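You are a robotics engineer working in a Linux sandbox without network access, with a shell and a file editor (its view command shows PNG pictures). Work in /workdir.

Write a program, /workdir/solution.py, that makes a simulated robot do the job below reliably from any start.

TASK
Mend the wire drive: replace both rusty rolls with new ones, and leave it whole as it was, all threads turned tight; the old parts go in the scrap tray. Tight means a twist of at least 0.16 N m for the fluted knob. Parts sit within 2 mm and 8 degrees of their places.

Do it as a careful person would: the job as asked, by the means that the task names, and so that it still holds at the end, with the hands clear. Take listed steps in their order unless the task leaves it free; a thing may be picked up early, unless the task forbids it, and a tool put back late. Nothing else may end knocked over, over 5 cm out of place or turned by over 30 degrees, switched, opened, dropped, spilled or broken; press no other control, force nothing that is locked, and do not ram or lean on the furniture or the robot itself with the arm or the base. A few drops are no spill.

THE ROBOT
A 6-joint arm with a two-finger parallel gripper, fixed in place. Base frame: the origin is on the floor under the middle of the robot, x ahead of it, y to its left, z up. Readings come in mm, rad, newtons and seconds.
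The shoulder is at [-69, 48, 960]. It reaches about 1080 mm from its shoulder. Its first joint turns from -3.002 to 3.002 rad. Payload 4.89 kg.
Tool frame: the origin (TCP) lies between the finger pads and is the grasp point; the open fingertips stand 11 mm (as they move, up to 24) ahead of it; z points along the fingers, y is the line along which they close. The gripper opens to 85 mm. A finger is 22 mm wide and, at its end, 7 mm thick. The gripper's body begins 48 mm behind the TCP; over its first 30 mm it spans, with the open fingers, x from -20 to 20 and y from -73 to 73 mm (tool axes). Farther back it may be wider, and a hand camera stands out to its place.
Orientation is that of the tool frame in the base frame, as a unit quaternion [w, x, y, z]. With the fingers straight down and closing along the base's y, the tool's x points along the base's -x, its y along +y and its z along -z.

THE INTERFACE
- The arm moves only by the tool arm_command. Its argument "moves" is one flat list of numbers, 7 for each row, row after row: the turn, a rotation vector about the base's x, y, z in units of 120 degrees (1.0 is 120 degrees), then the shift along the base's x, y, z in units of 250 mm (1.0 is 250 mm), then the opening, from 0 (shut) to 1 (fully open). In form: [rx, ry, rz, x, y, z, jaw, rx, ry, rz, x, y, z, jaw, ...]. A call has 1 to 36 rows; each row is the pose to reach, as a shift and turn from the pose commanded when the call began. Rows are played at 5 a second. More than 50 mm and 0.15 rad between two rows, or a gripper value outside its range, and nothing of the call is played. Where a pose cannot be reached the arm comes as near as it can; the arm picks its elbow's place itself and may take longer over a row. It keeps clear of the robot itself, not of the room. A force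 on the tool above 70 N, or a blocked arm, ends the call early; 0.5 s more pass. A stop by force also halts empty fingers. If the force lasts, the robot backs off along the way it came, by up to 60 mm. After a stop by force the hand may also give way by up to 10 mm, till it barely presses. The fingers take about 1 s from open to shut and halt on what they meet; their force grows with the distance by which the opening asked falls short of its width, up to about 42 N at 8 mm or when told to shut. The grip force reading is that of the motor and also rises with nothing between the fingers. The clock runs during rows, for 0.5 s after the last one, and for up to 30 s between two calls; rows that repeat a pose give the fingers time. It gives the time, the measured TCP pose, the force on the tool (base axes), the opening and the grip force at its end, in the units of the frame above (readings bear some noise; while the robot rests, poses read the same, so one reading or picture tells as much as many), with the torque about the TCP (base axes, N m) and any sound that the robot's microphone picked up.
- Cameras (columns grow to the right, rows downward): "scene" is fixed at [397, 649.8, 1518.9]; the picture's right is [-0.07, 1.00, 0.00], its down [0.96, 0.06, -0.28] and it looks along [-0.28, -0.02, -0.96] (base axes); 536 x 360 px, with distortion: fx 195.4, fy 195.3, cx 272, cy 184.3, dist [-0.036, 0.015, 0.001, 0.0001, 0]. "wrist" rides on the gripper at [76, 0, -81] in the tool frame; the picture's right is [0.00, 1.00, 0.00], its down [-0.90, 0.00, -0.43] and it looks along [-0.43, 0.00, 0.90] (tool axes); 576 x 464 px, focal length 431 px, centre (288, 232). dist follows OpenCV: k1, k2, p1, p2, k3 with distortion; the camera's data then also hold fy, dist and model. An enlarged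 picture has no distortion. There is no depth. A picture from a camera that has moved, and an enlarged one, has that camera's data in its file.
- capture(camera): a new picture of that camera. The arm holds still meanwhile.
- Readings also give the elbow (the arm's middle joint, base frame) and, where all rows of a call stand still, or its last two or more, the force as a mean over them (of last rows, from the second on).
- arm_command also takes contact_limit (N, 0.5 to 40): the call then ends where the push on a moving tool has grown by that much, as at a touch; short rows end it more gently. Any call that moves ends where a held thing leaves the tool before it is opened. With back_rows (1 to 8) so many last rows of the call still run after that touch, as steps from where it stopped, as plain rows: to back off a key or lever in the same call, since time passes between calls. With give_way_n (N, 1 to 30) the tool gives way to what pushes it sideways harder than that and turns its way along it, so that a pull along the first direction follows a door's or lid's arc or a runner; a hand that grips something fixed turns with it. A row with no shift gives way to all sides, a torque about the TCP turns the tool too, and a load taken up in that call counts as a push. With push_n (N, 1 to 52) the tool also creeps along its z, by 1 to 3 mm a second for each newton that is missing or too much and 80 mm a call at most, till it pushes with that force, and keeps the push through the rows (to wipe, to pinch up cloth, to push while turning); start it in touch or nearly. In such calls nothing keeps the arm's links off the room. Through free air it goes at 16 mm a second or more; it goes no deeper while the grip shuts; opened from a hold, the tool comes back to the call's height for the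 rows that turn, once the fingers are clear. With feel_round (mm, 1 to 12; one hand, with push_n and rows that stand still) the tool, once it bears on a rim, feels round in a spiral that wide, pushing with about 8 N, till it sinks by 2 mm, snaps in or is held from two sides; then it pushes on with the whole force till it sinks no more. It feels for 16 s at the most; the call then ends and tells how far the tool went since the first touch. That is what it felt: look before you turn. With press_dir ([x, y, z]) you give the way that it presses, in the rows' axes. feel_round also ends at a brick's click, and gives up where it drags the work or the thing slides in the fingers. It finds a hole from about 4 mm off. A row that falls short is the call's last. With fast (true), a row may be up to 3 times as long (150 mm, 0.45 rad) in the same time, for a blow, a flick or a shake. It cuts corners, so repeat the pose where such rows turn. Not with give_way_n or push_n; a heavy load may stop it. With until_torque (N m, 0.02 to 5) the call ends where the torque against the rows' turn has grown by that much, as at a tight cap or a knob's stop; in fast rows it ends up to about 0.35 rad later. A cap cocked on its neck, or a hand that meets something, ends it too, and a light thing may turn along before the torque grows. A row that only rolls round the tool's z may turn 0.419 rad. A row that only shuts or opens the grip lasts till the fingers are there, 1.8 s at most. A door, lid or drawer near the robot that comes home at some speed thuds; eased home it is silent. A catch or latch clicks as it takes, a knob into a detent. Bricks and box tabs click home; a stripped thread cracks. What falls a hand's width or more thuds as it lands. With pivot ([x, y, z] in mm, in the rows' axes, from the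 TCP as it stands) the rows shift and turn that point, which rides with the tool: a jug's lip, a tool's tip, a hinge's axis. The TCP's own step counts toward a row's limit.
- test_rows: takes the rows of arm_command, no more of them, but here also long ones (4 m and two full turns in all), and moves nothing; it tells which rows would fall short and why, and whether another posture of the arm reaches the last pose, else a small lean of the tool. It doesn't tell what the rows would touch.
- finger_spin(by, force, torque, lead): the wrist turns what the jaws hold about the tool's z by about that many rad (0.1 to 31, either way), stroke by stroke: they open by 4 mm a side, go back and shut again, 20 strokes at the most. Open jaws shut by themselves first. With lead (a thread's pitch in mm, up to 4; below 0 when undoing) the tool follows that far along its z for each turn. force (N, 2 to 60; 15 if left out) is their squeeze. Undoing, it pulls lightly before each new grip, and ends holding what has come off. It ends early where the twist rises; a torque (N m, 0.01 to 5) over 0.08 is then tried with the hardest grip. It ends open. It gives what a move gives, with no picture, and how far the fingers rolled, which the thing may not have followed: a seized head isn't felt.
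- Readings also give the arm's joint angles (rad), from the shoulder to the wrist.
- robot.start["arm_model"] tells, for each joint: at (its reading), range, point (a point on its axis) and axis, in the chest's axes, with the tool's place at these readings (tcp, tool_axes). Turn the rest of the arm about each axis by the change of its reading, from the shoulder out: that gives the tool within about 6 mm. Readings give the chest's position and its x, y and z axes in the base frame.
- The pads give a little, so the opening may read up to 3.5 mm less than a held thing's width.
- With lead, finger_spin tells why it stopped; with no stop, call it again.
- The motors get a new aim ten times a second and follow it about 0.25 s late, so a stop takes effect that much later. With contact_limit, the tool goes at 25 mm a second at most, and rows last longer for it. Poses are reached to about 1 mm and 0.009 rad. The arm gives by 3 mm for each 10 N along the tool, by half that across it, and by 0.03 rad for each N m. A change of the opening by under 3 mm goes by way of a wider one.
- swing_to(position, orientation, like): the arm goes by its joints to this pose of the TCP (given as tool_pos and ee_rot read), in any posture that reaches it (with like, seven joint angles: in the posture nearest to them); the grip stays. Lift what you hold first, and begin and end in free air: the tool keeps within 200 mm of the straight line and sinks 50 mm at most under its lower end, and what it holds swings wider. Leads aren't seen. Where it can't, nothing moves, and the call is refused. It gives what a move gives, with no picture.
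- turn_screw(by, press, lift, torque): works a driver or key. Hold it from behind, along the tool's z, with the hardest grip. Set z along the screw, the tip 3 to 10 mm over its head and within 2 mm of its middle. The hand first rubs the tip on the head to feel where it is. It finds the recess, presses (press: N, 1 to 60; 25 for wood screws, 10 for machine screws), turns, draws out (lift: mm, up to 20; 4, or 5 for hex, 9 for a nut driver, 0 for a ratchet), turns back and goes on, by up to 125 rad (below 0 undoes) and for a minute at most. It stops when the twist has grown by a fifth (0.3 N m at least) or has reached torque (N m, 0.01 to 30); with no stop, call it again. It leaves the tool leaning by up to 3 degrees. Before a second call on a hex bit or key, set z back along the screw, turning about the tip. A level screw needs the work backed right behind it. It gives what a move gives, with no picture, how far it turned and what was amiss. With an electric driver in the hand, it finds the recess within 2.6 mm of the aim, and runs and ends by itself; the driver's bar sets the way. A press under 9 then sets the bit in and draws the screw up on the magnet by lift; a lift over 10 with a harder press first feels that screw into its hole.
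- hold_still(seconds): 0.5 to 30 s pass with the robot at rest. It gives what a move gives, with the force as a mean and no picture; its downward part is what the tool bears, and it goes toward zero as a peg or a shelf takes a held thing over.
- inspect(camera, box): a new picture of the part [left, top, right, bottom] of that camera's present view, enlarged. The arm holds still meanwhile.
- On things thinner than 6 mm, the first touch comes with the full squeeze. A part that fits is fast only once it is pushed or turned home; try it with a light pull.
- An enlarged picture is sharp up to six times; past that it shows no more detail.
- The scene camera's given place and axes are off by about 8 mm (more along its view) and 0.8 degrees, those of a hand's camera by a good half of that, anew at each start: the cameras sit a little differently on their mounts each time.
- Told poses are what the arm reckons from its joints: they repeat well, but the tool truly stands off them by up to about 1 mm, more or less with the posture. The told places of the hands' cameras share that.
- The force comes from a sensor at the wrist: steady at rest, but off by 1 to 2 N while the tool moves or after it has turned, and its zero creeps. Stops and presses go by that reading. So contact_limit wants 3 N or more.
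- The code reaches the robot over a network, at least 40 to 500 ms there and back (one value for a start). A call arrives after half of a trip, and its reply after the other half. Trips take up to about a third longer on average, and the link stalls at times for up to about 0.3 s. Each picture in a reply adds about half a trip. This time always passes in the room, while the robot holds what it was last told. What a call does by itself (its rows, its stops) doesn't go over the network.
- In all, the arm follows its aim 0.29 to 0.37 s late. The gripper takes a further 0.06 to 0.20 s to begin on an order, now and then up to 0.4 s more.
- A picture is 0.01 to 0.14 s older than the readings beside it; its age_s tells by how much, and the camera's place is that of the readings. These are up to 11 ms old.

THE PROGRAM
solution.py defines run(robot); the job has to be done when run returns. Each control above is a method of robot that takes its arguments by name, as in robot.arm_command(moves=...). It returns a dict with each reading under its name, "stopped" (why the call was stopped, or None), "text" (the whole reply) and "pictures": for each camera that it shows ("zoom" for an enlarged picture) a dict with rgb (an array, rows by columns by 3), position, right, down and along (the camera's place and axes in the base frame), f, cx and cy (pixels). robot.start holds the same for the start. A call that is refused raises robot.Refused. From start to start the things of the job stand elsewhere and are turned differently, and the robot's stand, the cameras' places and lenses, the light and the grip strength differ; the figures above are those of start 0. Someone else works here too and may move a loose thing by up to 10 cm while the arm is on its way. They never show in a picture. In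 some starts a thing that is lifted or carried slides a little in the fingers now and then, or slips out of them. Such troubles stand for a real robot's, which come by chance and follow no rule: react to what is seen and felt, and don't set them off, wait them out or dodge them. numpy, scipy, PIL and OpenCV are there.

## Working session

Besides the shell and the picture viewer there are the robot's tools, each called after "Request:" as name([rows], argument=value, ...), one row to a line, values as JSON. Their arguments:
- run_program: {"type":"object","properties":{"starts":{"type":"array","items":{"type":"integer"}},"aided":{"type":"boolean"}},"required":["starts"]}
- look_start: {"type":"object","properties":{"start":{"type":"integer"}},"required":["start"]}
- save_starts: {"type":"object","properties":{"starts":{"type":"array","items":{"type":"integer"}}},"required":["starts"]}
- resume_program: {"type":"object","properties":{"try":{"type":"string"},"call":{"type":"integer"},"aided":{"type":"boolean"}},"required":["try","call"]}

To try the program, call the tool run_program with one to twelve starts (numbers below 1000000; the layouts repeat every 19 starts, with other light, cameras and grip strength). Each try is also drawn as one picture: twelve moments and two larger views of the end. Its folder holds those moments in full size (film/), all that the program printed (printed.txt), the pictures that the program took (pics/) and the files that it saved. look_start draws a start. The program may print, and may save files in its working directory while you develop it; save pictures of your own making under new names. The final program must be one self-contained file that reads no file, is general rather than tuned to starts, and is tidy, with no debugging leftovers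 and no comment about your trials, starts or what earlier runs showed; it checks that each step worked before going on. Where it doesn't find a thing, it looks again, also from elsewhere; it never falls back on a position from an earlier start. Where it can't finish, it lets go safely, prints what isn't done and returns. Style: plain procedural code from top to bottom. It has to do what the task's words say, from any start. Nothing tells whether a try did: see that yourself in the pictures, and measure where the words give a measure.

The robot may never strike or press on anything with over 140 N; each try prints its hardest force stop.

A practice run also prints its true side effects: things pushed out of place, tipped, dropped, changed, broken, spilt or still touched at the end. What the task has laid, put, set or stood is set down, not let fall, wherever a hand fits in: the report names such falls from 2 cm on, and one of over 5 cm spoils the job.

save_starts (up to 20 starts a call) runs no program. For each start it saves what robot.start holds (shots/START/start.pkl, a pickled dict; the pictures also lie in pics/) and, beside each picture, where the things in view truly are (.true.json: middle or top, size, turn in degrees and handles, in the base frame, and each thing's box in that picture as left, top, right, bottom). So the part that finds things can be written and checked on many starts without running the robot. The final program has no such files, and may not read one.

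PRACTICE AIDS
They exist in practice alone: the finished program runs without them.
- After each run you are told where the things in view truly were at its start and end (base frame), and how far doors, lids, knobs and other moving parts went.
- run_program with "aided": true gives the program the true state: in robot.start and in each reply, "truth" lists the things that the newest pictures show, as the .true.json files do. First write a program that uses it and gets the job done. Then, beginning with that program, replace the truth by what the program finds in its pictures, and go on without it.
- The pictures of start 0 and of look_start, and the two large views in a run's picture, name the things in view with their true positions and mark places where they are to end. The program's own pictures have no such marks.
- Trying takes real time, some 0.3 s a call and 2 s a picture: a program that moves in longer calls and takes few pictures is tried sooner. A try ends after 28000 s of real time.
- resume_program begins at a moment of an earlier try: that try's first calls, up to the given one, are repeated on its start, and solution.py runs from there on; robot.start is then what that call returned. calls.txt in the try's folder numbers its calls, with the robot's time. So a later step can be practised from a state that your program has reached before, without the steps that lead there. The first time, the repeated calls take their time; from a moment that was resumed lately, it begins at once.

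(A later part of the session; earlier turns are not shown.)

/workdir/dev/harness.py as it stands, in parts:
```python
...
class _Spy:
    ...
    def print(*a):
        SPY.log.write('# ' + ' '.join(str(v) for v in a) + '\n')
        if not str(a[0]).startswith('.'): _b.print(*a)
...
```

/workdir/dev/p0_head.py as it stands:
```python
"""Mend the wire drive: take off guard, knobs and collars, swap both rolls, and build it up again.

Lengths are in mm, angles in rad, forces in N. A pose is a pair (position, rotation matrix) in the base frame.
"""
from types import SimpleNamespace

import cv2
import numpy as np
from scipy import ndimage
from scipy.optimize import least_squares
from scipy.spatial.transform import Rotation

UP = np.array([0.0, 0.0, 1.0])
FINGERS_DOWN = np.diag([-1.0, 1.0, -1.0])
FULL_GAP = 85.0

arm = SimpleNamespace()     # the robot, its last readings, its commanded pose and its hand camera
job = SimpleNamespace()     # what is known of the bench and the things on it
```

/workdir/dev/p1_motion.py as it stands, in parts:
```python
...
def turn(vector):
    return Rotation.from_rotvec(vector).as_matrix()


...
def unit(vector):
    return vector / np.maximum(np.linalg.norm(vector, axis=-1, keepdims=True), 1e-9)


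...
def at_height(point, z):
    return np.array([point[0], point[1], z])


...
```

```bash
cd /workdir; cat runs/009*/log.txt | cut -c1-600
```

```text
# . dict_keys(['robot', 'reading', 'base', 'length', 'sideways', 'wrist_link', 'tool_link', 'roll_limit', 'pos', 'rot', 'gap', 'camera_at', 'camera_along', 'camera_error']) 817.0773759349194 133.98945 100.03846061296228 242.00311999999997 (np.float64(1.2163199771925932), np.float64(1.218319976525927), np.float64(0.7257583969574661)) [1.216, 0.101, 0.0, 1.518, 1.621, 1.571, 1.218]
1 move t4 [580.1, 438.9, 1049.2] h29 l0 F[-1.0, 0.2, -0.8] Tz0.03 g85.2 
2 cap PIC
3 move t7 [520.0, 716.7, 1013.8] h48 l3 F[-1.2, 0.1, -2.1] Tz0.01 g85.2 
4 cap PIC
5 move t10 [575.4, 563.7, 1035.1] h37 l14 F[-0.4, 0.3, -1.6] Tz0.04 g85.2 
6 cap PIC
7 move t14 [502.0, 329.5, 1034.7] h23 l14 F[-0.6, 0.0, -0.7] Tz0.01 g85.2 
8 cap PIC
9 move t18 [600.1, 764.7, 897.3] h9 l14 F[-0.1, -0.6, -0.4] Tz0.03 g85.2 
10  PIC
11 move t22 [660.5, 712.2, 900.6] h79 l11 F[-2.6, 0.8, -3.0] Tz-0.05 g85.2 
12  PIC
13 move t27 [681.5, 617.8, 906.4] h0 l0 F[0.1, 0.2, -0.6] Tz0.02 g85.2 
14  PIC
15 move t31 [705.9, 584.4, 906.3] h69 l0 F[-2.5, 0.6, -2.4] Tz0.02 g85.2 
16  PIC
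17 move t34 [660.6, 483.4, 937.3] h29 l23 F[-0.6, 1.0, -1.4] Tz0.07 g85.2 
18 cap PIC
19 move t39 [634.5, 470.0, 902.7] h-90 l0 F[3.1, -0.9, 2.4] Tz0.0 g85.2 
20 cap PIC
21 move t46 [635.0, 470.0, 901.7] h90 l0 F[-2.9, 1.1, -2.7] Tz0.02 g85.2 
22 cap PIC
# . dict_keys(['robot', 'reading', 'base', 'length', 'sideways', 'wrist_link', 'tool_link', 'roll_limit', 'pos', 'rot', 'gap', 'camera_at', 'camera_along', 'camera_error']) 816.9419189837031 133.99001 99.95430117760861 241.97847999999996 (np.float64(-0.3659479775062248), np.float64(-0.3659479775062248), np.float64(0.672985731875004)) [-0.365, -0.019, 0.0, 1.667, 1.648, 1.571, -0.367]
1 move t4 [482.8, 389.8, 1047.8] h29 l0 F[0.0, 1.4, -1.5] Tz-0.01 g85.1 
2 cap PIC
3 move t6 [453.0, 697.3, 1026.7] h51 l6 F[0.4, 2.8, -1.9] Tz0.01 g85.1 
4 cap PIC
5 move t9 [476.8, 515.9, 1033.7] h40 l14 F[0.3, 2.5, -1.1] Tz0.07 g85.1 
6 cap PIC
7 move t12 [402.9, 281.4, 1032.6] h22 l14 F[0.6, 1.8, -1.1] Tz0.06 g85.1 
8 cap PIC
9 move t16 [463.6, 531.3, 905.8] h5 l0 F[-0.1, -0.2, -0.2] Tz-0.01 g85.1 
10  PIC
11 move t19 [488.6, 500.4, 906.7] h74 l0 F[0.3, 3.9, -3.3] Tz-0.02 g85.1 
12  PIC
13 move t22 [448.3, 730.4, 910.3] h17 l0 F[0.5, 0.4, -1.1] Tz-0.01 g85.1 
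14  PIC
15 move t26 [480.0, 705.7, 909.7] h86 l0 F[0.5, 4.4, -4.0] Tz-0.03 g85.1 
16  PIC
17 move t29 [561.1, 434.5, 935.9] h29 l23 F[0.8, 2.6, -1.0] Tz0.12 g85.1 
18 cap PIC
19 move t33 [534.7, 419.6, 901.8] h-90 l0 F[-0.5, -4.5, 3.7] Tz0.03 g85.1 
20 cap PIC
21 move t39 [535.1, 420.3, 902.3] h90 l0 F[0.6, 4.5, -4.2] Tz-0.02 g85.1 
22 cap PIC
# . dict_keys(['robot', 'reading', 'base', 'length', 'sideways', 'wrist_link', 'tool_link', 'roll_limit', 'pos', 'rot', 'gap', 'camera_at', 'camera_along', 'camera_error']) 817.0204386742884 133.98360000000002 100.00506889551198 242.14242 (np.float64(0.836933386389348), np.float64(0.836933386389348), np.float64(0.6118973531664701)) [0.836, -0.101, 0.0, 1.827, 1.726, 1.571, 0.838]
1 move t2 [482.3, 389.0, 1046.9] h29 l0 F[-0.7, 0.6, 0.1] Tz0.02 g85.2 
2 cap PIC
3 move t4 [452.4, 697.9, 1026.3] h51 l6 F[-1.1, 0.4, 0.6] Tz0.05 g85.2 
4 cap PIC
5 move t6 [477.4, 514.5, 1033.0] h39 l14 F[-0.7, 0.7, 0.3] Tz0.06 g85.2 
6 cap PIC
7 move t8 [403.1, 280.2, 1033.0] h22 l14 F[-0.3, 0.8, -0.2] Tz0.04 g85.2 
8 cap PIC
9 move t11 [489.8, 555.6, 910.3] h5 l0 F[0.0, 0.2, 0.1] Tz-0.01 g85.2 
10  PIC
11 move t14 [515.8, 525.1, 910.1] h74 l0 F[-1.7, 0.4, 0.8] Tz0.06 g85.2 
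12  PIC
13 move t17 [398.5, 660.2, 897.9] h17 l0 F[-0.1, 0.3, 0.6] Tz0.02 g85.2 
14  PIC
15 move t21 [430.3, 635.8, 897.5] h85 l0 F[-2.1, 0.6, 0.4] Tz0.07 g85.2 
16  PIC
17 move t23 [561.1, 433.6, 935.4] h29 l23 F[-0.8, 1.2, -0.1] Tz0.06 g85.2 
18 cap PIC
19 move t28 [535.5, 420.2, 901.4] h-90 l0 F[2.5, 0.7, 0.4] Tz-0.05 g85.2 
20 cap PIC
21 move t34 [535.0, 419.9, 901.5] h90 l0 F[-1.9, 0.1, 0.3] Tz0.06 g85.2 
22 cap PIC
# . dict_keys(['robot', 'reading', 'base', 'length', 'sideways', 'wrist_link', 'tool_link', 'roll_limit', 'pos', 'rot', 'gap', 'camera_at', 'camera_along', 'camera_error']) 816.8462854633515 133.9679 99.97613860083462 242.03444000000002 (np.float64(0.28743682796213743), np.float64(0.28543628658064973), np.float64(0.6993064296415482)) [0.288, 0.063, 0.0, 1.593, 1.66, 1.571, 0.286]
1 move t3 [682.3, -200.1, 1048.1] h-30 l0 F[-0.1, 0.9, 0.3] Tz-0.04 g85.1 
2 cap PIC
3 move t6 [671.8, 100.4, 1032.8] h-3 l14 F[0.0, 0.0, 0.7] Tz-0.03 g85.1 
4 cap PIC
5 move t8 [673.3, -112.3, 1032.5] h-23 l14 F[0.0, 0.2, 0.4] Tz0.0 g85.1 
6 cap PIC
7 move t10 [607.7, -344.0, 1032.7] h-44 l14 F[0.8, -1.1, 0.9] Tz-0.03 g85.1 
8 cap PIC
9 move t13 [613.3, 18.1, 897.3] h-49 l0 F[0.5, -0.7, -0.4] Tz-0.04 g85.1 
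10  PIC
11 move t17 [603.7, -20.2, 897.7] h20 l0 F[-0.4, 0.3, 0.5] Tz0.01 g85.1 
12  PIC
13 move t20 [804.5, 27.5, 909.3] h-44 l0 F[1.0, -0.1, 0.0] Tz-0.03 g85.1 
14  PIC
15 move t24 [798.8, -12.1, 909.3] h24 l0 F[-0.4, 0.6, 0.3] Tz0.01 g85.1 
16  PIC
17 move t26 [760.9, -244.1, 936.1] h-29 l23 F[-0.1, -1.5, 0.6] Tz-0.1 g85.1 
18 cap PIC
19 move t30 [735.1, -230.2, 902.3] h90 l0 F[-1.6, 0.7, 2.0] Tz0.06 g85.1 
20 cap PIC
21 move t36 [735.2, -230.3, 901.9] h-90 l0 F[1.1, -0.4, -1.4] Tz-0.06 g85.1 
22 cap PIC
# . dict_keys(['robot', 'reading', 'base', 'length', 'sideways', 'wrist_link', 'tool_link', 'roll_limit', 'pos', 'rot', 'gap', 'camera_at', 'camera_along', 'camera_error']) 817.0710222532825 134.04259 99.98448699323616 242.0581 (np.float64(1.1025245828338495), np.float64(1.1025245828338495), np.float64(0.7108120345335234)) [1.103, 0.079, 0.0, 1.562, 1.642, 1.571, 1.103]
1 move t3 [478.1, 299.1, 1047.3] h20 l0 F[0.2, 0.0, -0.4] Tz-0.01 g85.1 
2 cap PIC
3 move t6 [478.6, 633.6, 1032.2] h46 l15 F[0.9, 0.8, -2.1] Tz-0.01 g85.1 
4 cap PIC
5 move t8 [474.7, 418.0, 1032.7] h32 l14 F[0.8, 0.5, -0.9] Tz0.0 g85.1 
6 cap PIC
7 move t10 [401.2, 187.0, 1032.8] h8 l14 F[0.3, 0.2, -0.3] Tz0.02 g85.1 
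8 cap PIC
9 move t14 [446.2, 515.4, 904.1] h5 l0 F[0.5, 0.1, 0.1] Tz-0.01 g85.1 
10  PIC
11 move t17 [470.9, 485.5, 905.0] h73 l0 F[0.8, 0.8, -2.3] Tz0.01 g85.1 
12  PIC
13 move t21 [462.3, 577.9, 904.8] h8 l0 F[0.4, -0.9, 0.1] Tz-0.01 g85.1 
14  PIC
15 move t24 [487.6, 548.9, 904.7] h77 l0 F[1.1, 0.6, -2.6] Tz0.01 g85.1 
16  PIC
17 move t28 [563.3, 330.7, 934.8] h20 l23 F[0.9, 0.1, -1.4] Tz-0.03 g85.1 
18 cap PIC
19 move t32 [535.1, 319.8, 901.5] h-90 l0 F[-0.3, -1.2, 2.7] Tz-0.04 g85.1 
20 cap PIC
21 move t38 [534.9, 319.9, 901.9] h90 l0 F[1.4, 0.6, -2.2] Tz0.01 g85.1 
22 cap PIC
# . dict_keys(['robot', 'reading', 'base', 'length', 'sideways', 'wrist_link', 'tool_link', 'roll_limit', 'pos', 'rot', 'gap', 'camera_at', 'camera_along', 'camera_error']) 816.9450384180204 134.01885 99.93296238729397 242.02469000000002 (np.float64(-0.1450846896270801), np.float64(-0.14708353684460176), np.float64(0.6617723435448418)) [-0.145, -0.11, 0.0, 1.696, 1.59, 1.571, -0.147]
1 move t2 [479.7, 344.0, 1048.0] h25 l0 F[0.0, -0.7, 0.1] Tz0.05 g85.3 
2 cap PIC
3 move t5 [469.8, 671.1, 1031.6] h49 l12 F[-0.7, 0.0, -0.1] Tz0.07 g85.3 
4 cap PIC
5 move t7 [476.5, 465.8, 1032.7] h36 l14 F[-0.8, 0.3, -0.2] Tz0.08 g85.3 
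6 cap PIC
7 move t10 [402.7, 233.2, 1032.8] h16 l14 F[-0.2, 0.5, 0.7] Tz0.04 g85.3 
8 cap PIC
9 move t13 [501.7, 507.7, 903.7] h1 l0 F[0.0, -0.3, 0.0] Tz0.02 g85.3 
10  PIC
11 move t17 [526.0, 476.2, 904.8] h70 l0 F[-1.1, -0.5, -0.7] Tz0.08 g85.3 
12  PIC
13 move t20 [411.3, 658.7, 898.0] h16 l0 F[-0.5, -0.4, 0.3] Tz0.03 g85.3 
14  PIC
15 move t24 [442.7, 633.8, 897.5] h85 l0 F[-1.4, -0.4, -0.1] Tz0.11 g85.3 
16  PIC
17 move t27 [561.6, 381.4, 934.7] h25 l23 F[-0.7, 0.9, 0.5] Tz0.11 g85.3 
18 cap PIC
19 move t31 [534.9, 370.2, 902.1] h-90 l0 F[1.3, 0.9, 1.1] Tz-0.08 g85.3 
20 cap PIC
21 move t38 [534.8, 370.3, 902.1] h90 l0 F[-1.6, -0.6, -0.5] Tz0.09 g85.3 
22 cap PIC
# . dict_keys(['robot', 'reading', 'base', 'length', 'sideways', 'wrist_link', 'tool_link', 'roll_limit', 'pos', 'rot', 'gap', 'camera_at', 'camera_along', 'camera_error']) 816.9859228176713 133.99731999999997 100.0774203117247 242.06619999999998 (np.float64(0.5628955329796934), np.float64(0.5628955329796934), np.float64(0.6876567605560766)) [0.564, -0.007, 0.0, 1.625, 1.618, 1.571, 0.562]
1 move t3 [165.2, 653.4, 1048.0] h69 l0 F[-2.3, 1.2, 1.1] Tz-0.01 g85.1 
2 cap PIC
3 move t6 [-74.3, 819.9, 1018.2] h90 l0 F[-2.9, 1.8, 1.0] Tz-0.04 g85.1 
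4 cap PIC
5 move t9 [76.0, 736.4, 1033.3] h78 l14 F[-3.3, 0.8, 1.1] Tz0.06 g85.1 
6 cap PIC
7 move t12 [189.9, 519.6, 1033.2] h62 l14 F[-2.5, 1.6, 1.2] Tz0.04 g85.1 
8 cap PIC
9 move t17 [24.8, 866.2, 910.1] h48 l0 F[-1.8, 1.5, 0.9] Tz-0.02 g85.1 
10  PIC
11 move t22 [64.6, 860.0, 909.7] h116 l0 F[-4.2, 2.9, 0.9] Tz-0.03 g85.1 
12  PIC
13 move t26 [126.6, 612.9, 897.0] h35 l0 F[-1.4, 0.8, 0.8] Tz-0.04 g85.1 
14  PIC
15 move t30 [164.5, 599.2, 897.5] h104 l0 F[-3.8, 1.9, 1.0] Tz-0.03 g85.1 
16  PIC
17 move t34 [197.3, 738.0, 935.5] h69 l23 F[-3.1, 1.5, 1.5] Tz0.12 g85.1 
18 cap PIC
19 move t38 [186.9, 711.1, 901.8] h-45 l0 F[2.8, -1.2, 0.5] Tz0.0 g85.1 
20 cap PIC
21 move t45 [186.9, 711.1, 901.9] h135 l0 F[-4.4, 2.7, 1.2] Tz-0.03 g85.1 
22 cap PIC
# . dict_keys(['robot', 'reading', 'base', 'length', 'sideways', 'wrist_link', 'tool_link', 'roll_limit', 'pos', 'rot', 'gap', 'camera_at', 'camera_along', 'camera_error']) 816.9080760438469 134.04024 99.98653200972416 242.01474 (np.float64(0.8273297018615012), np.float64(0.8273297018615012), np.float64(0.5754887557346113)) [0.827, -0.251, 0.0, 1.918, 1.667, 1.571, 0.827]
1 move t2 [578.3, 347.2, 1047.4] h22 l0 F[0.7, 0.2, 0.1] Tz0.0 g85.3 
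2 cap PIC
3 move t5 [546.1, 653.0, 1026.0] h44 l6 F[0.4, -0.5, 1.0] Tz0.03 g85.3 
4 cap PIC
5 move t7 [575.1, 467.5, 1033.4] h31 l14 F[0.5, -1.5, 0.6] Tz-0.01 g85.3 
6 cap PIC
7 move t9 [501.8, 234.4, 1033.2] h13 l14 F[0.4, -0.8, 0.6] Tz-0.02 g85.3 
8 cap PIC
9 move t12 [483.7, 594.8, 897.6] h8 l0 F[1.0, 0.2, 0.6] Tz0.02 g85.3 
10  PIC
11 move t15 [511.8, 565.8, 898.2] h76 l0 F[1.2, -1.1, 0.5] Tz0.04 g85.3 
12  PIC
13 move t18 [583.8, 584.4, 911.9] h3 l0 F[-0.5, -0.6, 0.1] Tz-0.01 g85.3 
14  PIC
15 move t22 [608.3, 552.3, 911.5] h71 l0 F[1.3, -0.5, 0.8] Tz0.04 g85.3 
16  PIC
17 move t24 [662.4, 381.1, 935.5] h22 l23 F[0.5, -1.3, 0.7] Tz-0.03 g85.3 
18 cap PIC
19 move t28 [634.9, 369.7, 902.2] h-90 l0 F[-1.8, 1.5, 0.0] Tz-0.01 g85.3 
20 cap PIC
21 move t34 [634.6, 369.9, 901.8] h90 l0 F[2.2, -0.7, 0.7] Tz0.05 g85.3 
22 cap PIC
# . dict_keys(['robot', 'reading', 'base', 'length', 'sideways', 'wrist_link', 'tool_link', 'roll_limit', 'pos', 'rot', 'gap', 'camera_at', 'camera_along', 'camera_error']) 817.1067416259466 134.03647999999998 99.91435836773665 242.00634 (np.float64(-1.0726876989383016), np.float64(-1.0726876989383016), np.float64(0.5081404950423799)) [-1.073, -0.278, 0.0, 2.079, 1.801, 1.571, -1.073]
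1 move t2 [539.3, -239.5, 1047.4] h-41 l0 F[3.2, -0.2, -2.9] Tz-0.1 g85.2 
2 cap PIC
3 move t4 [521.0, 54.5, 1033.0] h-10 l14 F[0.3, -0.4, 0.2] Tz-0.03 g85.2 
4 cap PIC
5 move t6 [525.3, -157.1, 1033.0] h-34 l15 F[1.7, -0.2, -0.8] Tz-0.05 g85.2 
6 cap PIC
7 move t8 [462.3, -390.3, 1033.2] h-58 l14 F[4.8, -0.3, -2.3] Tz0.02 g85.2 
8 cap PIC
9 move t10 [490.8, -286.8, 898.1] h-85 l0 F[7.3, -0.7, -4.1] Tz-0.19 g85.2 
10  PIC
11 move t14 [459.0, -311.3, 897.4] h-17 l0 F[1.6, 0.5, -0.8] Tz-0.04 g85.2 
12  PIC
13 move t16 [596.6, -76.1, 912.7] h-59 l0 F[4.2, -0.4, -3.8] Tz-0.14 g85.2 
14  PIC
15 move t19 [579.2, -112.5, 912.6] h10 l0 F[0.0, 0.4, 0.5] Tz0.03 g85.2 
16  PIC
17 move t22 [607.4, -299.0, 935.2] h-41 l23 F[2.6, -0.5, -1.5] Tz0.0 g85.2 
18 cap PIC
19 move t26 [585.3, -279.5, 902.4] h90 l0 F[-6.5, 1.6, 4.7] Tz0.22 g85.2 
20 cap PIC
21 move t32 [585.2, -279.7, 901.9] h-90 l0 F[6.9, -1.0, -5.0] Tz-0.2 g85.2 
22 cap PIC
# . dict_keys(['robot', 'reading', 'base', 'length', 'sideways', 'wrist_link', 'tool_link', 'roll_limit', 'pos', 'rot', 'gap', 'camera_at', 'camera_along', 'camera_error']) 816.9828551896071 133.96135999999998 100.00388672187489 242.12532000000002 (np.float64(0.9643155610057018), np.float64(0.9643155610057018), np.float64(0.7531186960818317)) [0.963, 0.133, 0.0, 1.438, 1.571, 1.571, 0.963]
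1 move t2 [480.9, 344.1, 1048.0] h25 l0 F[-0.6, -0.4, 1.1] Tz0.01 g85.1 
2 cap PIC
3 move t5 [469.9, 671.8, 1031.4] h49 l11 F[-0.7, -0.2, 0.6] Tz0.06 g85.1 
4 cap PIC
5 move t6 [476.1, 465.8, 1032.9] h36 l14 F[-0.2, 0.0, 0.7] Tz0.03 g85.1 
6 cap PIC
7 move t8 [402.8, 233.5, 1032.1] h15 l14 F[0.4, -0.1, 0.6] Tz0.0 g85.1 
8 cap PIC
9 move t11 [480.0, 508.8, 912.3] h3 l0 F[1.1, 0.4, 1.2] Tz0.0 g85.1 
10  PIC
11 move t14 [503.9, 478.1, 912.5] h71 l0 F[-1.8, -0.4, 2.3] Tz0.07 g85.1 
12  PIC
13 move t17 [366.2, 610.7, 909.8] h16 l0 F[0.2, -1.0, 0.3] Tz-0.01 g85.1 
14  PIC
15 move t20 [395.7, 586.0, 910.5] h85 l0 F[-1.3, -1.1, 1.2] Tz0.06 g85.1 
16  PIC
17 move t24 [562.3, 382.4, 935.3] h25 l23 F[-0.9, 0.2, 0.4] Tz0.06 g85.1 
18 cap PIC
19 move t28 [534.9, 369.9, 902.5] h-90 l0 F[2.1, 0.9, -0.6] Tz-0.05 g85.1 
20 cap PIC
21 move t33 [534.8, 370.0, 902.3] h90 l0 F[-1.1, -1.7, 1.5] Tz0.05 g85.1 
22 cap PIC
# . dict_keys(['robot', 'reading', 'base', 'length', 'sideways', 'wrist_link', 'tool_link', 'roll_limit', 'pos', 'rot', 'gap', 'camera_at', 'camera_along', 'camera_error']) 817.0925190332368 133.98467999999997 100.04783560599999 241.96855999999997 (np.float64(0.6617526713567353), np.float64(0.6617526713567353), np.float64(0.6824082269110712)) [0.661, -0.07, 0.0, 1.641, 1.573, 1.571, 0.661]
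1 move t2 [582.6, 441.2, 1047.9] h29 l0 F[1.6, -1.1, 0.9] Tz0.01 g85.2 
2 cap PIC
3 move t4 [521.7, 719.0, 1013.1] h48 l3 F[2.6, -1.9, 0.5] Tz0.02 g85.2 
4 cap PIC
5 move t6 [577.1, 566.5, 1033.5] h38 l14 F[2.3, -1.7, 0.4] Tz-0.12 g85.2 
6 cap PIC
7 move t9 [504.0, 330.8, 1032.7] h23 l14 F[0.9, -1.4, 0.3] Tz-0.07 g85.2 
8 cap PIC
9 move t12 [521.5, 791.2, 899.2] h14 l11 F[1.1, -0.8, 0.8] Tz0.03 g85.2 
10  PIC
11 move t16 [577.2, 751.7, 903.0] h83 l9 F[4.7, -2.6, 0.7] Tz0.09 g85.2 
12  PIC
13 move t19 [526.7, 725.5, 909.8] h13 l0 F[1.4, -0.2, -0.1] Tz-0.01 g85.2 
14  PIC
15 move t23 [555.1, 698.8, 910.4] h81 l0 F[3.6, -2.6, 0.9] Tz-0.02 g85.2 
16  PIC
17 move t26 [661.0, 484.4, 935.0] h29 l23 F[1.6, -0.8, -1.0] Tz-0.08 g85.2 
18 cap PIC
19 move t30 [635.3, 470.0, 902.2] h-90 l0 F[-4.7, 2.9, -1.1] Tz0.04 g85.2 
20 cap PIC
21 move t36 [635.0, 470.3, 901.7] h90 l0 F[5.3, -2.7, 1.5] Tz-0.03 g85.2 
22 cap PIC
# . dict_keys(['robot', 'reading', 'base', 'length', 'sideways', 'wrist_link', 'tool_link', 'roll_limit', 'pos', 'rot', 'gap', 'camera_at', 'camera_along', 'camera_error']) 817.0303946844577 134.01248 100.05161918561886 241.97769 (np.float64(-0.406009987431482), np.float64(-0.40800998676481576), np.float64(0.6484681730114094)) [-0.407, -0.012, 0.0, 1.731, 1.719, 1.571, -0.407]
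1 move t2 [656.8, -159.7, 1047.5] h-28 l0 F[0.4, 1.0, -0.5] Tz0.03 g85.2 
2 cap PIC
3 move t4 [863.5, 78.3, 1028.3] h-4 l8 F[0.3, 0.4, -0.2] Tz0.01 g85.2 
4 cap PIC
5 move t6 [737.8, -73.6, 1032.6] h-18 l14 F[0.3, 0.3, -0.1] Tz0.0 g85.2 
6 cap PIC
7 move t8 [522.6, -187.0, 1032.6] h-38 l14 F[0.5, 0.9, -0.6] Tz0.02 g85.2 
8 cap PIC
9 move t11 [678.4, -50.4, 897.8] h-53 l0 F[0.5, 1.1, -0.9] Tz0.02 g85.2 
10  PIC
11 move t14 [665.4, -87.5, 897.0] h15 l0 F[0.5, -0.4, -0.2] Tz-0.01 g85.2 
12  PIC
13 move t17 [718.5, 33.4, 897.4] h-45 l0 F[0.4, 1.0, -0.9] Tz0.0 g85.2 
14  PIC
15 move t20 [711.6, -5.5, 897.6] h24 l0 F[0.0, -0.3, 0.1] Tz-0.02 g85.2 
16  PIC
17 move t22 [736.7, -201.2, 934.8] h-28 l23 F[0.3, 0.8, -0.7] Tz0.05 g85.2 
18 cap PIC
19 move t26 [711.8, -186.6, 901.9] h-135 l0 F[0.8, 2.6, -2.0] Tz0.04 g85.2 
20 cap PIC
21 move t32 [711.6, -186.9, 902.0] h45 l0 F[0.0, -1.1, 0.7] Tz-0.02 g85.2 
22 cap PIC
```

```bash
cd /workdir && cat > dev/util.py <<'EOF'
import pickle, cv2, numpy as np, glob, os
def load(f):
    p = pickle.load(open(f, 'rb'))
    if 'png' in p: p['rgb'] = cv2.imdecode(p['png'], 1)
    return p
def sheet(out, ims, cols, w, labels=None, rot=True, h=None):
    h = h or int(w*464/576); L = []
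    for n, i in enumerate(ims):
        if i.ndim == 2: i = np.dstack([i]*3)
        i = i[:, :, ::-1]
        if rot: i = i[::-1, ::-1]
        k = min(w/i.shape[1], h/i.shape[0])
        i = cv2.resize(np.ascontiguousarray(i), None, fx=k, fy=k, interpolation=cv2.INTER_AREA if k < 1 else cv2.INTER_CUBIC)
        c = np.zeros((h, w, 3), np.uint8); c[:i.shape[0], :i.shape[1]] = i[:h, :w]
        if labels: cv2.putText(c, str(labels[n]), (2, 12), 0, 0.4, (0, 255, 255), 1)
        L.append(c)
    while len(L) % cols: L.append(L[0]*0)
    cv2.imwrite(out, np.vstack([np.hstack(L[i:i+cols]) for i in range(0, len(L), cols)]))
EOF
cat > dev/tile.py <<'EOF'
import sys; sys.path.insert(0,'/workdir/dev')
from util import *
fs=sys.argv[5:]
sheet(sys.argv[1],[load(f)['rgb'] if f.endswith('.pkl') else cv2.imread(f)[:,:,::-1] for f in fs],int(sys.argv[2]),int(sys.argv[3]),[f.replace('runs/','')[:-4] for f in fs],int(sys.argv[4]))
EOF
python3 dev/tile.py pics/a.png 5 340 1 runs/009_start{0,1,3,5,6,7,8,10,14,18}/v0{10,14}.pkl
```

```text
(no output)
```

View /workdir/pics/a.png

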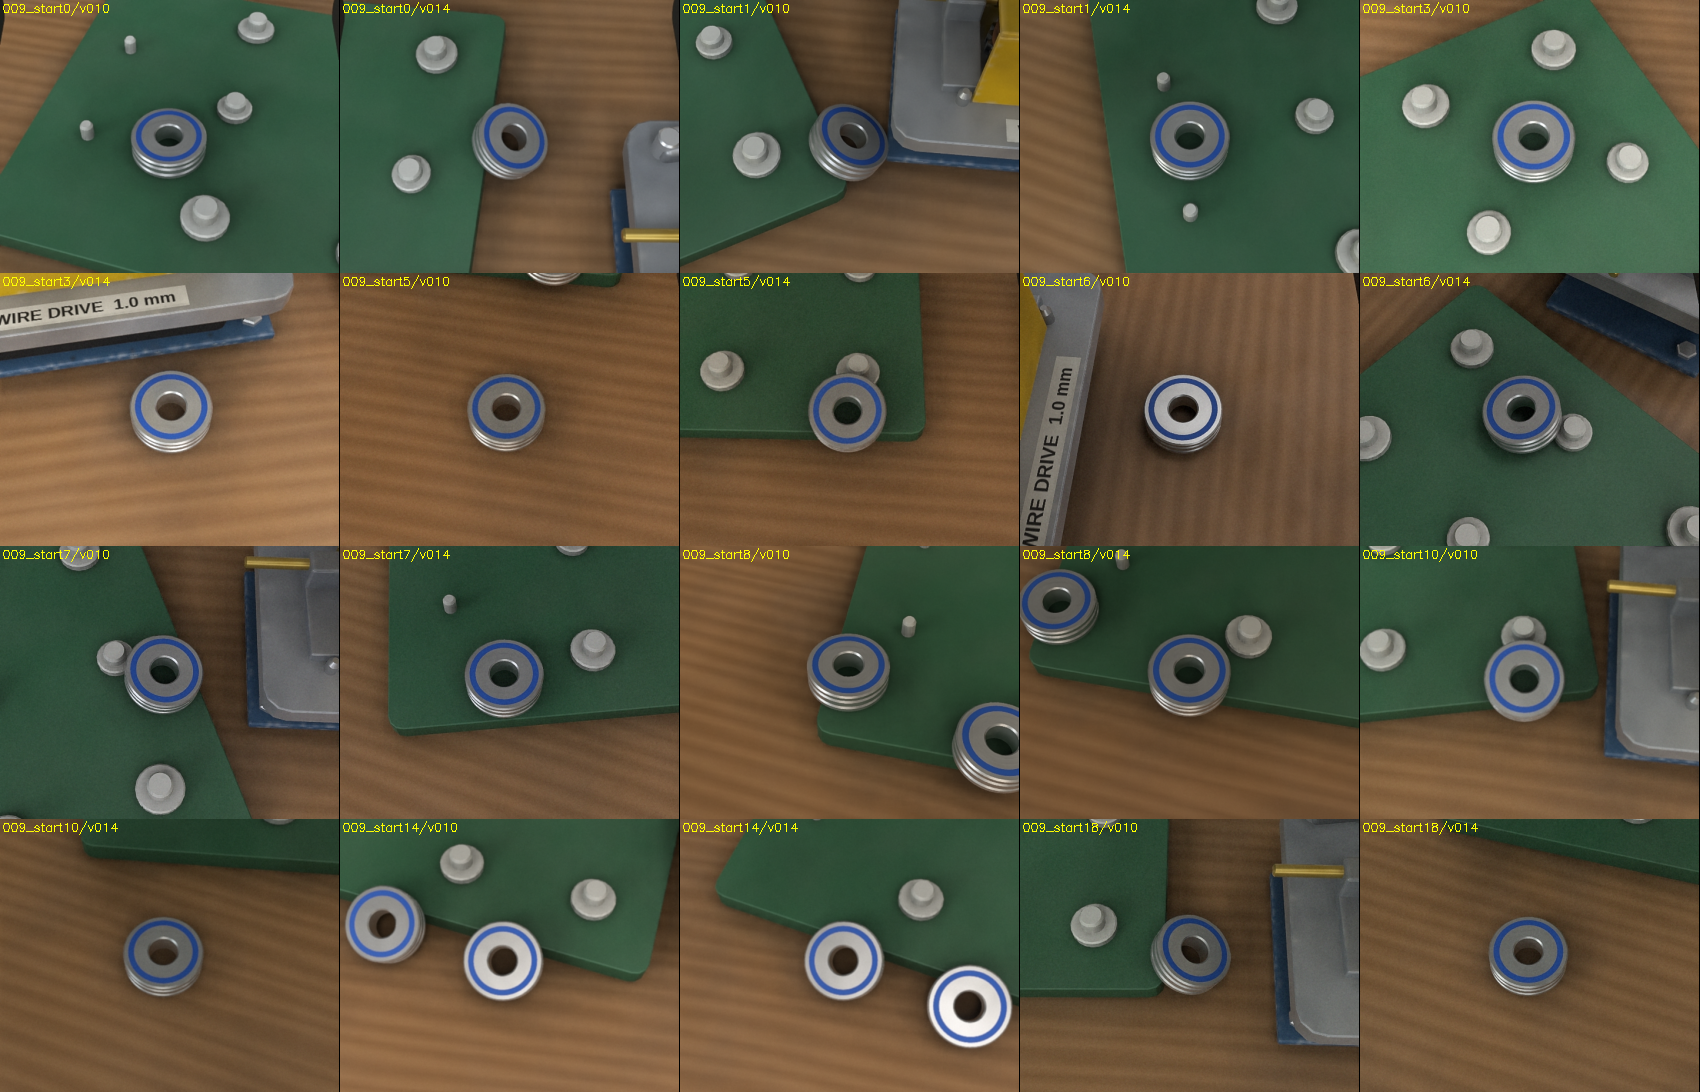

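```bash
cd /workdir && cat > dev/t1.py <<'EOF'
from util import *
def rect(p, c, half, res, z):
    xs=np.arange(-half[0],half[0],res)+res/2; ys=np.arange(-half[1],half[1],res)+res/2
    P=np.stack(np.meshgrid(c[0]-xs,c[1]-ys,[z],indexing='ij'),-1)[:,:,0]-p['position']
    d=P@p['along']
    return cv2.remap(p['rgb'],(p['cx']+p['f']*(P@p['right'])/d-.5).astype('f4'),(p['cy']+p['f']*(P@p['down'])/d-.5).astype('f4'),cv2.INTER_CUBIC)
ims=[load(f'../runs/009_start{s}/v{k:03d}.pkl')['rgb'] for s in (3,6) for k in (2,4,8,18,22)]
sheet('../pics/a.png',ims,5,280)
r=rect(load('../runs/004_start4/cal3.pkl'),(535,370),(40,70),0.1,842)
cv2.imwrite('../pics/a.png',np.vstack([cv2.imread('../pics/a.png'),r[:,:,::-1]]))
EOF
cd dev && python3 t1.py
```

```text
(no output)
```

View /workdir/pics/a.png

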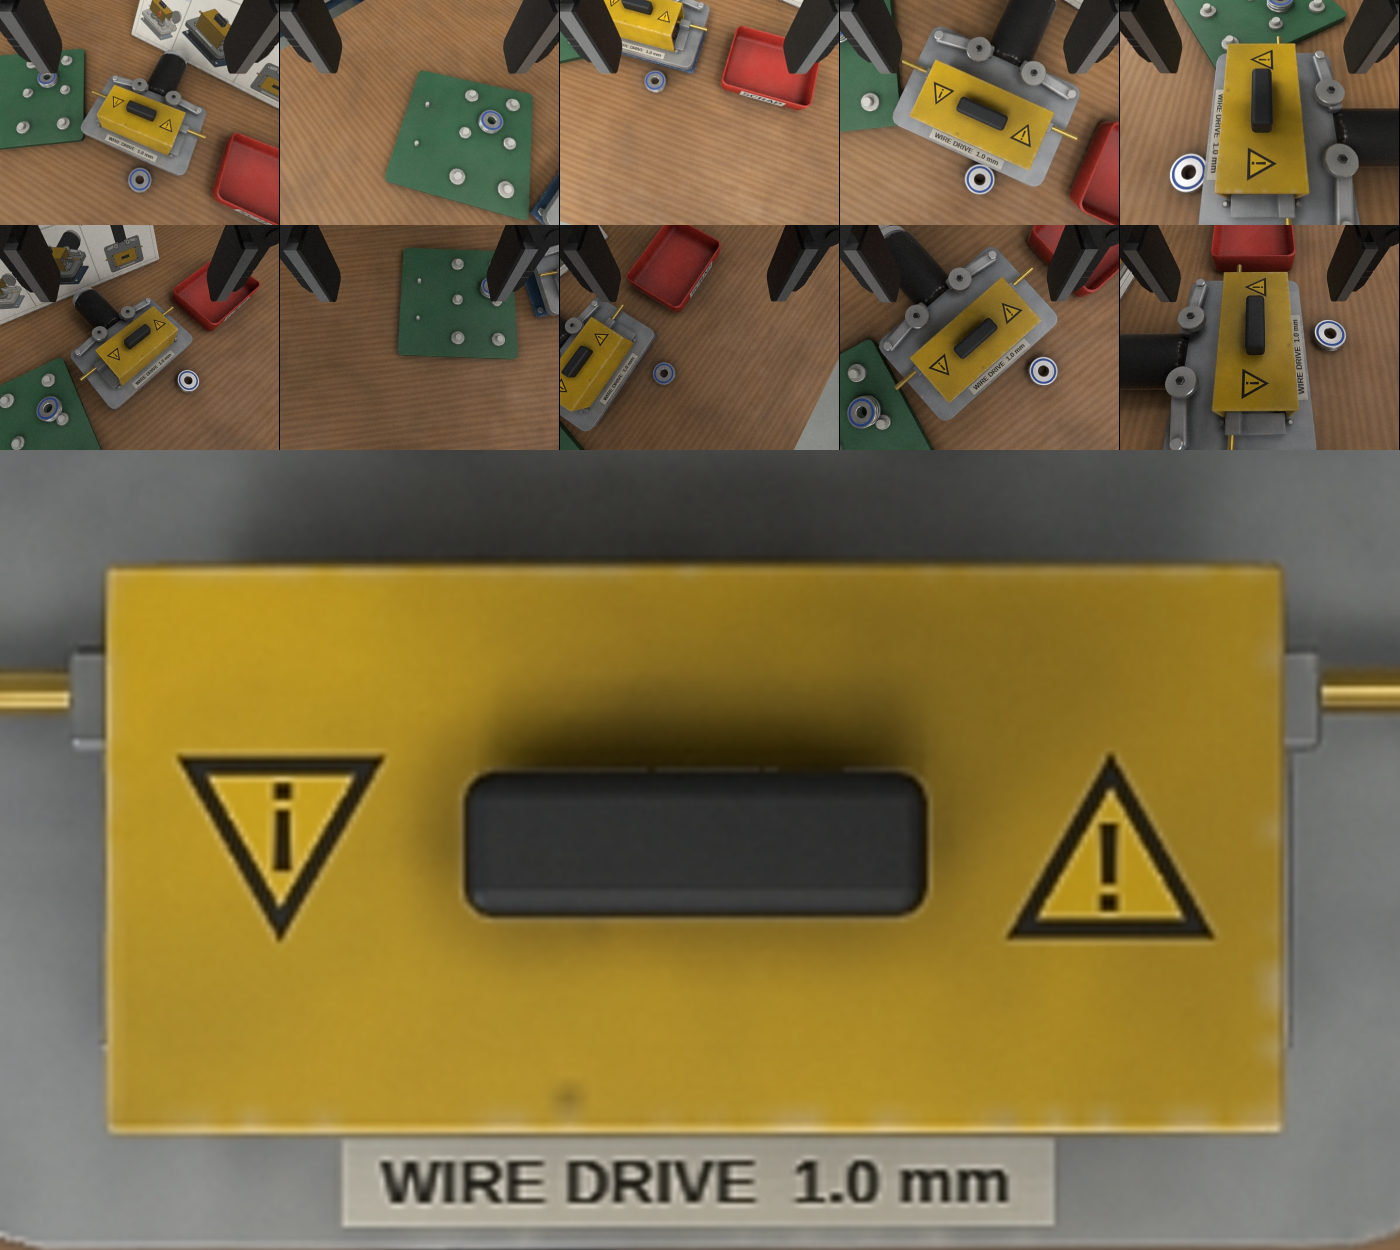

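```bash
cd /workdir && cat >> dev/p0_head.py <<'EOF'
EOF
cat > dev/p2_vision.py <<'EOF'
# ---------------------------------------------------------------- pictures

def camera_of(picture, error=None):
    """Place and axes (right, down, along) of a picture's camera, the hand camera's corrected by its calibration."""
    axes = np.column_stack([picture["right"], picture["down"], picture["along"]])
    if "dist" in picture:
        return np.array(picture["position"]), axes
    error = arm.camera_error if error is None else error
    return picture["position"] + axes @ error[:3], axes @ turn(error[3:])


def lens_of(picture):
    matrix = [[picture["f"], 0, picture["cx"] - 0.5], [0, picture.get("fy", picture["f"]), picture["cy"] - 0.5], UP]
    return np.array(matrix, float), np.array(picture.get("dist", np.zeros(5)), float)


def project(picture, points):
    """Pixels at which a hand camera's picture shows these points."""
    place, axes = camera_of(picture)
    local = (points - place) @ axes
    return (local / np.maximum(local[..., 2:], 1.0)) * [1, 1, 0] @ lens_of(picture)[0][:2].T + lens_of(picture)[0][:2, 2]


def sight_lines(picture, pixels):
    """Directions of these pixels in the camera's own axes."""
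    plain = cv2.undistortPoints(np.reshape(pixels, (-1, 1, 2)).astype(float), *lens_of(picture))[:, 0]
    return np.column_stack([plain, np.ones(len(plain))])


def back_project(picture, pixels, z):
    place, axes = camera_of(picture)
    rays = sight_lines(picture, pixels) @ axes.T
    return place + rays * (z - place[2]) / np.minimum(rays[:, 2:], -1e-3)


def sample(picture, image, points, outside=np.nan, order=1):
    """Values of a one-channel image at the places where its picture shows these points."""
    pixels = project(picture, points)
    return ndimage.map_coordinates(image, [pixels[..., 1], pixels[..., 0]], order=order, cval=outside)


def level_grid(centre, half, step):
    span = np.arange(-half, half + step / 2, step)
    return centre + np.stack(np.meshgrid(span, span, [0.0]), -1)[:, :, 0]


def colours(picture, blur=0.8):
    return cv2.split(cv2.GaussianBlur(picture["rgb"].astype(np.float32), (0, 0), blur))


def yellowness(picture):
    r, g, b = colours(picture)
    return np.minimum(2 * g - r - b, r - b) / (r + g + b + 30)


def blueness(picture):
    r, g, b = colours(picture)
    return (b - np.maximum(r, g)) / (r + g + b + 30)


def redness(picture):
    r, g, b = colours(picture)
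    return (r - g - 1.5 * np.abs(g - b)) / (r + g + b + 30)


def darkness(picture):
    r, g, _ = colours(picture)
    return -(r + g) / 510


def blackness(picture):
    channels = colours(picture)
    return -np.log(3 * np.max(channels, 0) - 2 * np.min(channels, 0) + 20) / 4


def blobs(mask, least=12):
    """Pixel lists of the mask's connected patches."""
    labels, _ = ndimage.label(mask, np.ones((3, 3)))
    patches = [np.argwhere(labels[box] == i + 1)[:, ::-1] + [box[1].start, box[0].start]
               for i, box in enumerate(ndimage.find_objects(labels))]
    return [patch for patch in patches if len(patch) >= least]


def bounding_box(points):
    """Middle, long side, short side and the long side's heading of level points."""
    middle, (a, b), angle = cv2.minAreaRect(points[:, :2].astype(np.float32))
    return at_height(middle, points[0, 2]), max(a, b), min(a, b), np.radians(angle + 90 * (b > a))


# ---------------------------------------------------------------- fitting outlines
# An outline has one row (x, y, z, nx, ny) for each edge point, in the thing's own axes. The thing's
# colour fades along the level normal (nx, ny).

def circle(radius, z, sign=1, facing=0.0, arc=2 * np.pi):
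    angle = facing + np.arange(-arc / 2, arc / 2, 0.1)
    c, s = np.cos(angle), np.sin(angle)
    return np.column_stack([radius * c, radius * s, np.full_like(c, z), sign * c, sign * s])


def roll_outline(_):
    return np.vstack([circle(RING[1], 6), circle(RING[0], 6, -1)])


def collar_outline(facing):
    return np.vstack([circle(13.4, 3.5, 1, facing + np.pi, np.pi), circle(13.4, -3.5, 1, facing, np.pi)])


def knob_outline(facing):
    return np.vstack([circle(13.0, 6.5, 1, facing + np.pi, np.pi), circle(13.0, -7.5, 1, facing, np.pi)])


def guard_outline(_):
    rows = []
    for corners in (SIGN_CORNERS, -SIGN_CORNERS):
        for a, b in zip(corners, np.roll(corners, -1, 0)):
            across = unit(np.array([b[1] - a[1], a[0] - b[0]]))
            rows += [[*(a + f * (b - a) + side * across * SIGN_LINE / 2), 0, *(side * across)]
                     for f in np.linspace(0.22, 0.78, 7) for side in (1, -1)]
    return np.array(rows)


def match_edges(kind, pose, picture, image, reach):
    """The outline's points that have an edge of the image within reach, and the sight lines of those edges."""
    eye = (camera_of(picture)[0] - pose[0]) @ pose[1]
    outline = kind.outline(np.arctan2(eye[1], eye[0]))
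    points = pose[0] + outline[:, :3] @ pose[1].T
    normals = outline[:, 3:] @ pose[1][:, :2].T
    pixel = np.linalg.norm(eye) / picture["f"]
    shifts, half = np.linspace(-reach, reach, 61), max(pixel, reach / 15, 0.25)
    before, after = (sample(picture, image, points[:, None] + (shifts + side)[:, None] * normals[:, None])
                     for side in (-half, half))
    fade = ndimage.gaussian_filter1d(np.nan_to_num(before - after), 15 * pixel / reach, axis=1)
    best = fade.argmax(1)
    good = (fade.max(1) > kind.contrast) & (best > 0) & (best < len(shifts) - 1)
    lines = sight_lines(picture, project(picture, points + shifts[best, None] * normals))
    return outline[good], lines[good], len(outline)


def edge_misses(pose, picture, outline, lines, error):
    place, axes = camera_of(picture, error)
    eye, rays = (place - pose[0]) @ pose[1], lines @ axes.T @ pose[1]
    hits = eye + rays * (outline[:, 2:3] - eye[2]) / rays[:, 2:]
    return np.sum((hits[:, :2] - outline[:, :2]) * outline[:, 3:], 1)


def fit(kind, guess, pictures, freedom, reaches, axes=np.eye(3), calibrate=False):
    """Fit a thing's pose to its edges in the pictures; gives the pose and the share of the outline that was found.

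    freedom tells how far the guess may be off: three shifts along the axes and three turns about them.
    With calibrate, the hand camera's error on its mount is fitted as well.
    """
    images = [kind.colour(picture) for picture in pictures]

    def unpack(x):
        step = x[:6] * freedom
        error = x[6:] * MOUNT_DOUBT if calibrate else None
        return (guess[0] + axes @ step[:3], turn(axes @ step[3:]) @ guess[1]), error

    def misses(x):
        pose, error = unpack(x)
        return np.concatenate([edge_misses(pose, picture, outline, lines, error)
                               for picture, (outline, lines, _) in zip(pictures, matches)])

    def costs(x):
        miss = misses(x)
        return np.r_[miss / np.sqrt(1 + np.abs(miss) / (0.12 * reach)) / 0.5, x]

    x = np.r_[np.zeros(6), arm.camera_error / MOUNT_DOUBT] if calibrate else np.zeros(6)
    for reach in reaches:
        matches = [match_edges(kind, unpack(x)[0], picture, image, reach) for picture, image in zip(pictures, images)]
        x = least_squares(costs, x, method="lm", xtol=1e-4, ftol=1e-5).x
        if calibrate:
            arm.camera_error = unpack(x)[1]
    return unpack(x)[0], np.sum(np.abs(misses(x)) < kind.roughness) / sum(count for _, _, count in matches)


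# ---------------------------------------------------------------- finding things in pictures

def spot_guard(picture, z):
    """Best match of the guard's two warning signs on the level z: its score and the guard's pose."""
    yellow = yellowness(picture) > 0.09
    best = 0.0, None
    for patch in blobs(yellow, 600):
        middle, long_side, _, _ = bounding_box(back_project(picture, patch, z))
        if not 70 < long_side < 220:
            continue
        grid = level_grid(middle, 95, 1.0)
        light = -sample(picture, darkness(picture), grid, 0.0)
        around = ndimage.grey_closing(light, 5)
        lines = (around - light) / (around + 0.05) * ndimage.maximum_filter(sample(picture, yellow, grid, 0, 0), 5)
        for heading in np.radians(np.arange(0, 180, 2)):
            corners = SIGN_CORNERS @ turn(heading * UP)[:2, :2].T
            template = np.zeros((113, 113), np.uint8)
            cv2.polylines(template, np.round(16 * (56 + np.array([corners, -corners]))).astype(np.int32),
                          True, 255, 1, cv2.LINE_AA, 4)
            scores = cv2.matchTemplate(lines.astype(np.float32) + 0.02,
                                       cv2.GaussianBlur(template.astype(np.float32), (0, 0), 0.8), cv2.TM_CCORR_NORMED)
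            _, score, _, (column, row) = cv2.minMaxLoc(scores)
            if score > best[0]:
                best = score, (grid[row + 56, column + 56], turn(heading * UP))
    return best


def spot_parts(kind, picture):
    """Poses of the loose parts of one kind in a picture."""
    if kind is GUARD:
        score, pose = spot_guard(picture, job.bench + GUARD.foot)
        return [pose] if score > 0.45 else []
    found = []
    for patch in blobs(kind.colour(picture) > kind.level, 30):
        middle, long_side, short_side, _ = bounding_box(back_project(picture, patch, job.bench + kind.foot + 6))
        if not (0.65 * kind.width < long_side < 1.9 * kind.width and 0.45 * kind.width < short_side < 1.3 * kind.width):
            continue
        guess = at_height(middle, job.bench + kind.foot + (0 if kind is ROLL else 6)), np.eye(3)
        pose, share = fit(kind, guess, [picture], [8, 8, 6, kind.lean, kind.lean, 0], (7, 4, 2))
        if share > 0.55:
            found.append(pose)
    return found


EOF
cat > dev/p2b_kinds.py <<'EOF'
MOUNT_DOUBT = np.array([4, 4, 6, 0.01, 0.01, 0.01])
SIGN_CORNERS = np.array([[8.72, 51.5], [8.72, 33.1], [-7.8, 42.3]])
SIGN_LINE = 1.75
RING = [14.6, 17.6]
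GUARD = SimpleNamespace(name="guard", colour=darkness, outline=guard_outline, contrast=0.05, roughness=0.45, foot=52, width=14)
ROLL = SimpleNamespace(name="new roll", colour=blueness, outline=roll_outline, contrast=0.03, roughness=0.6, foot=6, width=40, level=0.08, lean=0.4)
COLLAR = SimpleNamespace(name="collar", colour=yellowness, outline=collar_outline, contrast=0.03, roughness=0.6, foot=4, width=27, level=0.05, lean=0.1)
KNOB = SimpleNamespace(name="knob", colour=blackness, outline=knob_outline, contrast=0.03, roughness=1.0, foot=8, width=27, level=-1.15, lean=0.1)
EOF
cat > dev/t2.py <<'EOF'
from util import *
import time
for f in ('p0_head','p1_motion','p2_vision','p2b_kinds'): exec(open(f'/workdir/dev/{f}.py').read())
np.set_printoptions(precision=2, suppress=True, linewidth=200)
job.bench=740
allm=[]
for d in sorted(glob.glob('../runs/009*')):
    P={k:load(f'{d}/v{k:03d}.pkl') for k in range(2,23,2)}
    arm.camera_error=np.zeros(6)
    g=[t for t in P[2]['truth'] if t['name']=='roll guard'][0]
    t0=time.time()
    sc=[spot_guard(P[2],z) for z in (802,822,842,862,882)]
    score,pose=max(sc,key=lambda a:a[0])
    pose,sh=fit(GUARD,pose,[P[2]],[10,10,15,0,0,.1],(2,1.5,1))
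    a=pose[0]-at_height(g['centre'],842)
    pics=[P[2]]; shs=[]
    for k in (18,20,22):
        s2,p2=spot_guard(P[k],pose[0][2]); shs.append((round(s2,2),np.round(p2[0]-pose[0],0)[:2]))
    print(d[8:],np.array([s[0] for s in sc]),a,round(sh,2),shs,round(time.time()-t0,1))
EOF
cd dev && python3 t2.py
```

```text
009_start0 [0.55 0.73 0.53 0.43 0.31] [  3.65   0.87 -15.71] 0.83 [(0.79, array([-5., -3.])), (0.79, array([-2., -3.])), (0.78, array([-2.,  1.]))] 1.0
009_start1 [0.5  0.59 0.72 0.49 0.4 ] [-0.98 -1.23 -3.24] 1.0 [(0.78, array([-1.,  0.])), (0.79, array([2., 2.])), (0.75, array([1., 0.]))] 1.0
009_start10 [0.45 0.52 0.7  0.48 0.38] [-1.3   2.38  0.64] 0.83 [(0.79, array([1., 1.])), (0.79, array([ 4., -1.])), (0.74, array([-1., -2.]))] 0.9
009_start13 [0.54 0.61 0.63 0.5  0.37] [ 1.48 -6.21 -6.47] 0.74 [(0.74, array([-2.,  2.])), (0.79, array([ 3., 10.])), (0.78, array([-5.,  2.]))] 0.9
009_start14 [0.47 0.52 0.66 0.43 0.34] [-2.65  1.84 -2.64] 0.71 [(0.77, array([-1., -1.])), (0.76, array([5., 1.])), (0.74, array([ 1., -6.]))] 1.0
009_start18 [0.48 0.55 0.76 0.5  0.38] [ 1.75 -1.08 -1.82] 1.0 [(0.78, array([-1.,  0.])), (0.75, array([-2.,  2.])), (0.76, array([1., 1.]))] 1.3
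009_start3 [0.39 0.45 0.55 0.45 0.36] [ 0.64 -5.6   6.32] 1.0 [(0.69, array([1., 3.])), (0.65, array([-5.,  9.])), (0.67, array([4., 3.]))] 1.2
009_start5 [0.51 0.57 0.59 0.47 0.36] [-0.1   0.59 -7.27] 0.98 [(0.75, array([-2., -0.])), (0.76, array([ 1., -2.])), (0.75, array([-1.,  0.]))] 1.0
009_start6 [0.55 0.62 0.71 0.54 0.41] [ 1.86  3.07 -4.03] 1.0 [(0.74, array([-0.,  1.])), (0.71, array([-5., -3.])), (0.75, array([ 2., -3.]))] 1.0
009_start7 [0.5  0.59 0.73 0.51 0.39] [ 3.24  4.46 -2.4 ] 1.0 [(0.75, array([-2., -1.])), (0.74, array([-1., -8.])), (0.7, array([-6., -0.]))] 1.0
009_start8 [0.47 0.55 0.62 0.55 0.46] [ 0.   -0.02  9.63] 1.0 [(0.75, array([3., 1.])), (0.72, array([-2.,  0.])), (0.71, array([ 1., -0.]))] 1.1
009_start9 [0.45 0.5  0.56 0.4  0.29] [-2.12 -1.52 -6.77] 1.0 [(0.72, array([-1.,  2.])), (0.64, array([1., 3.])), (0.64, array([3., 1.]))] 1.0
```

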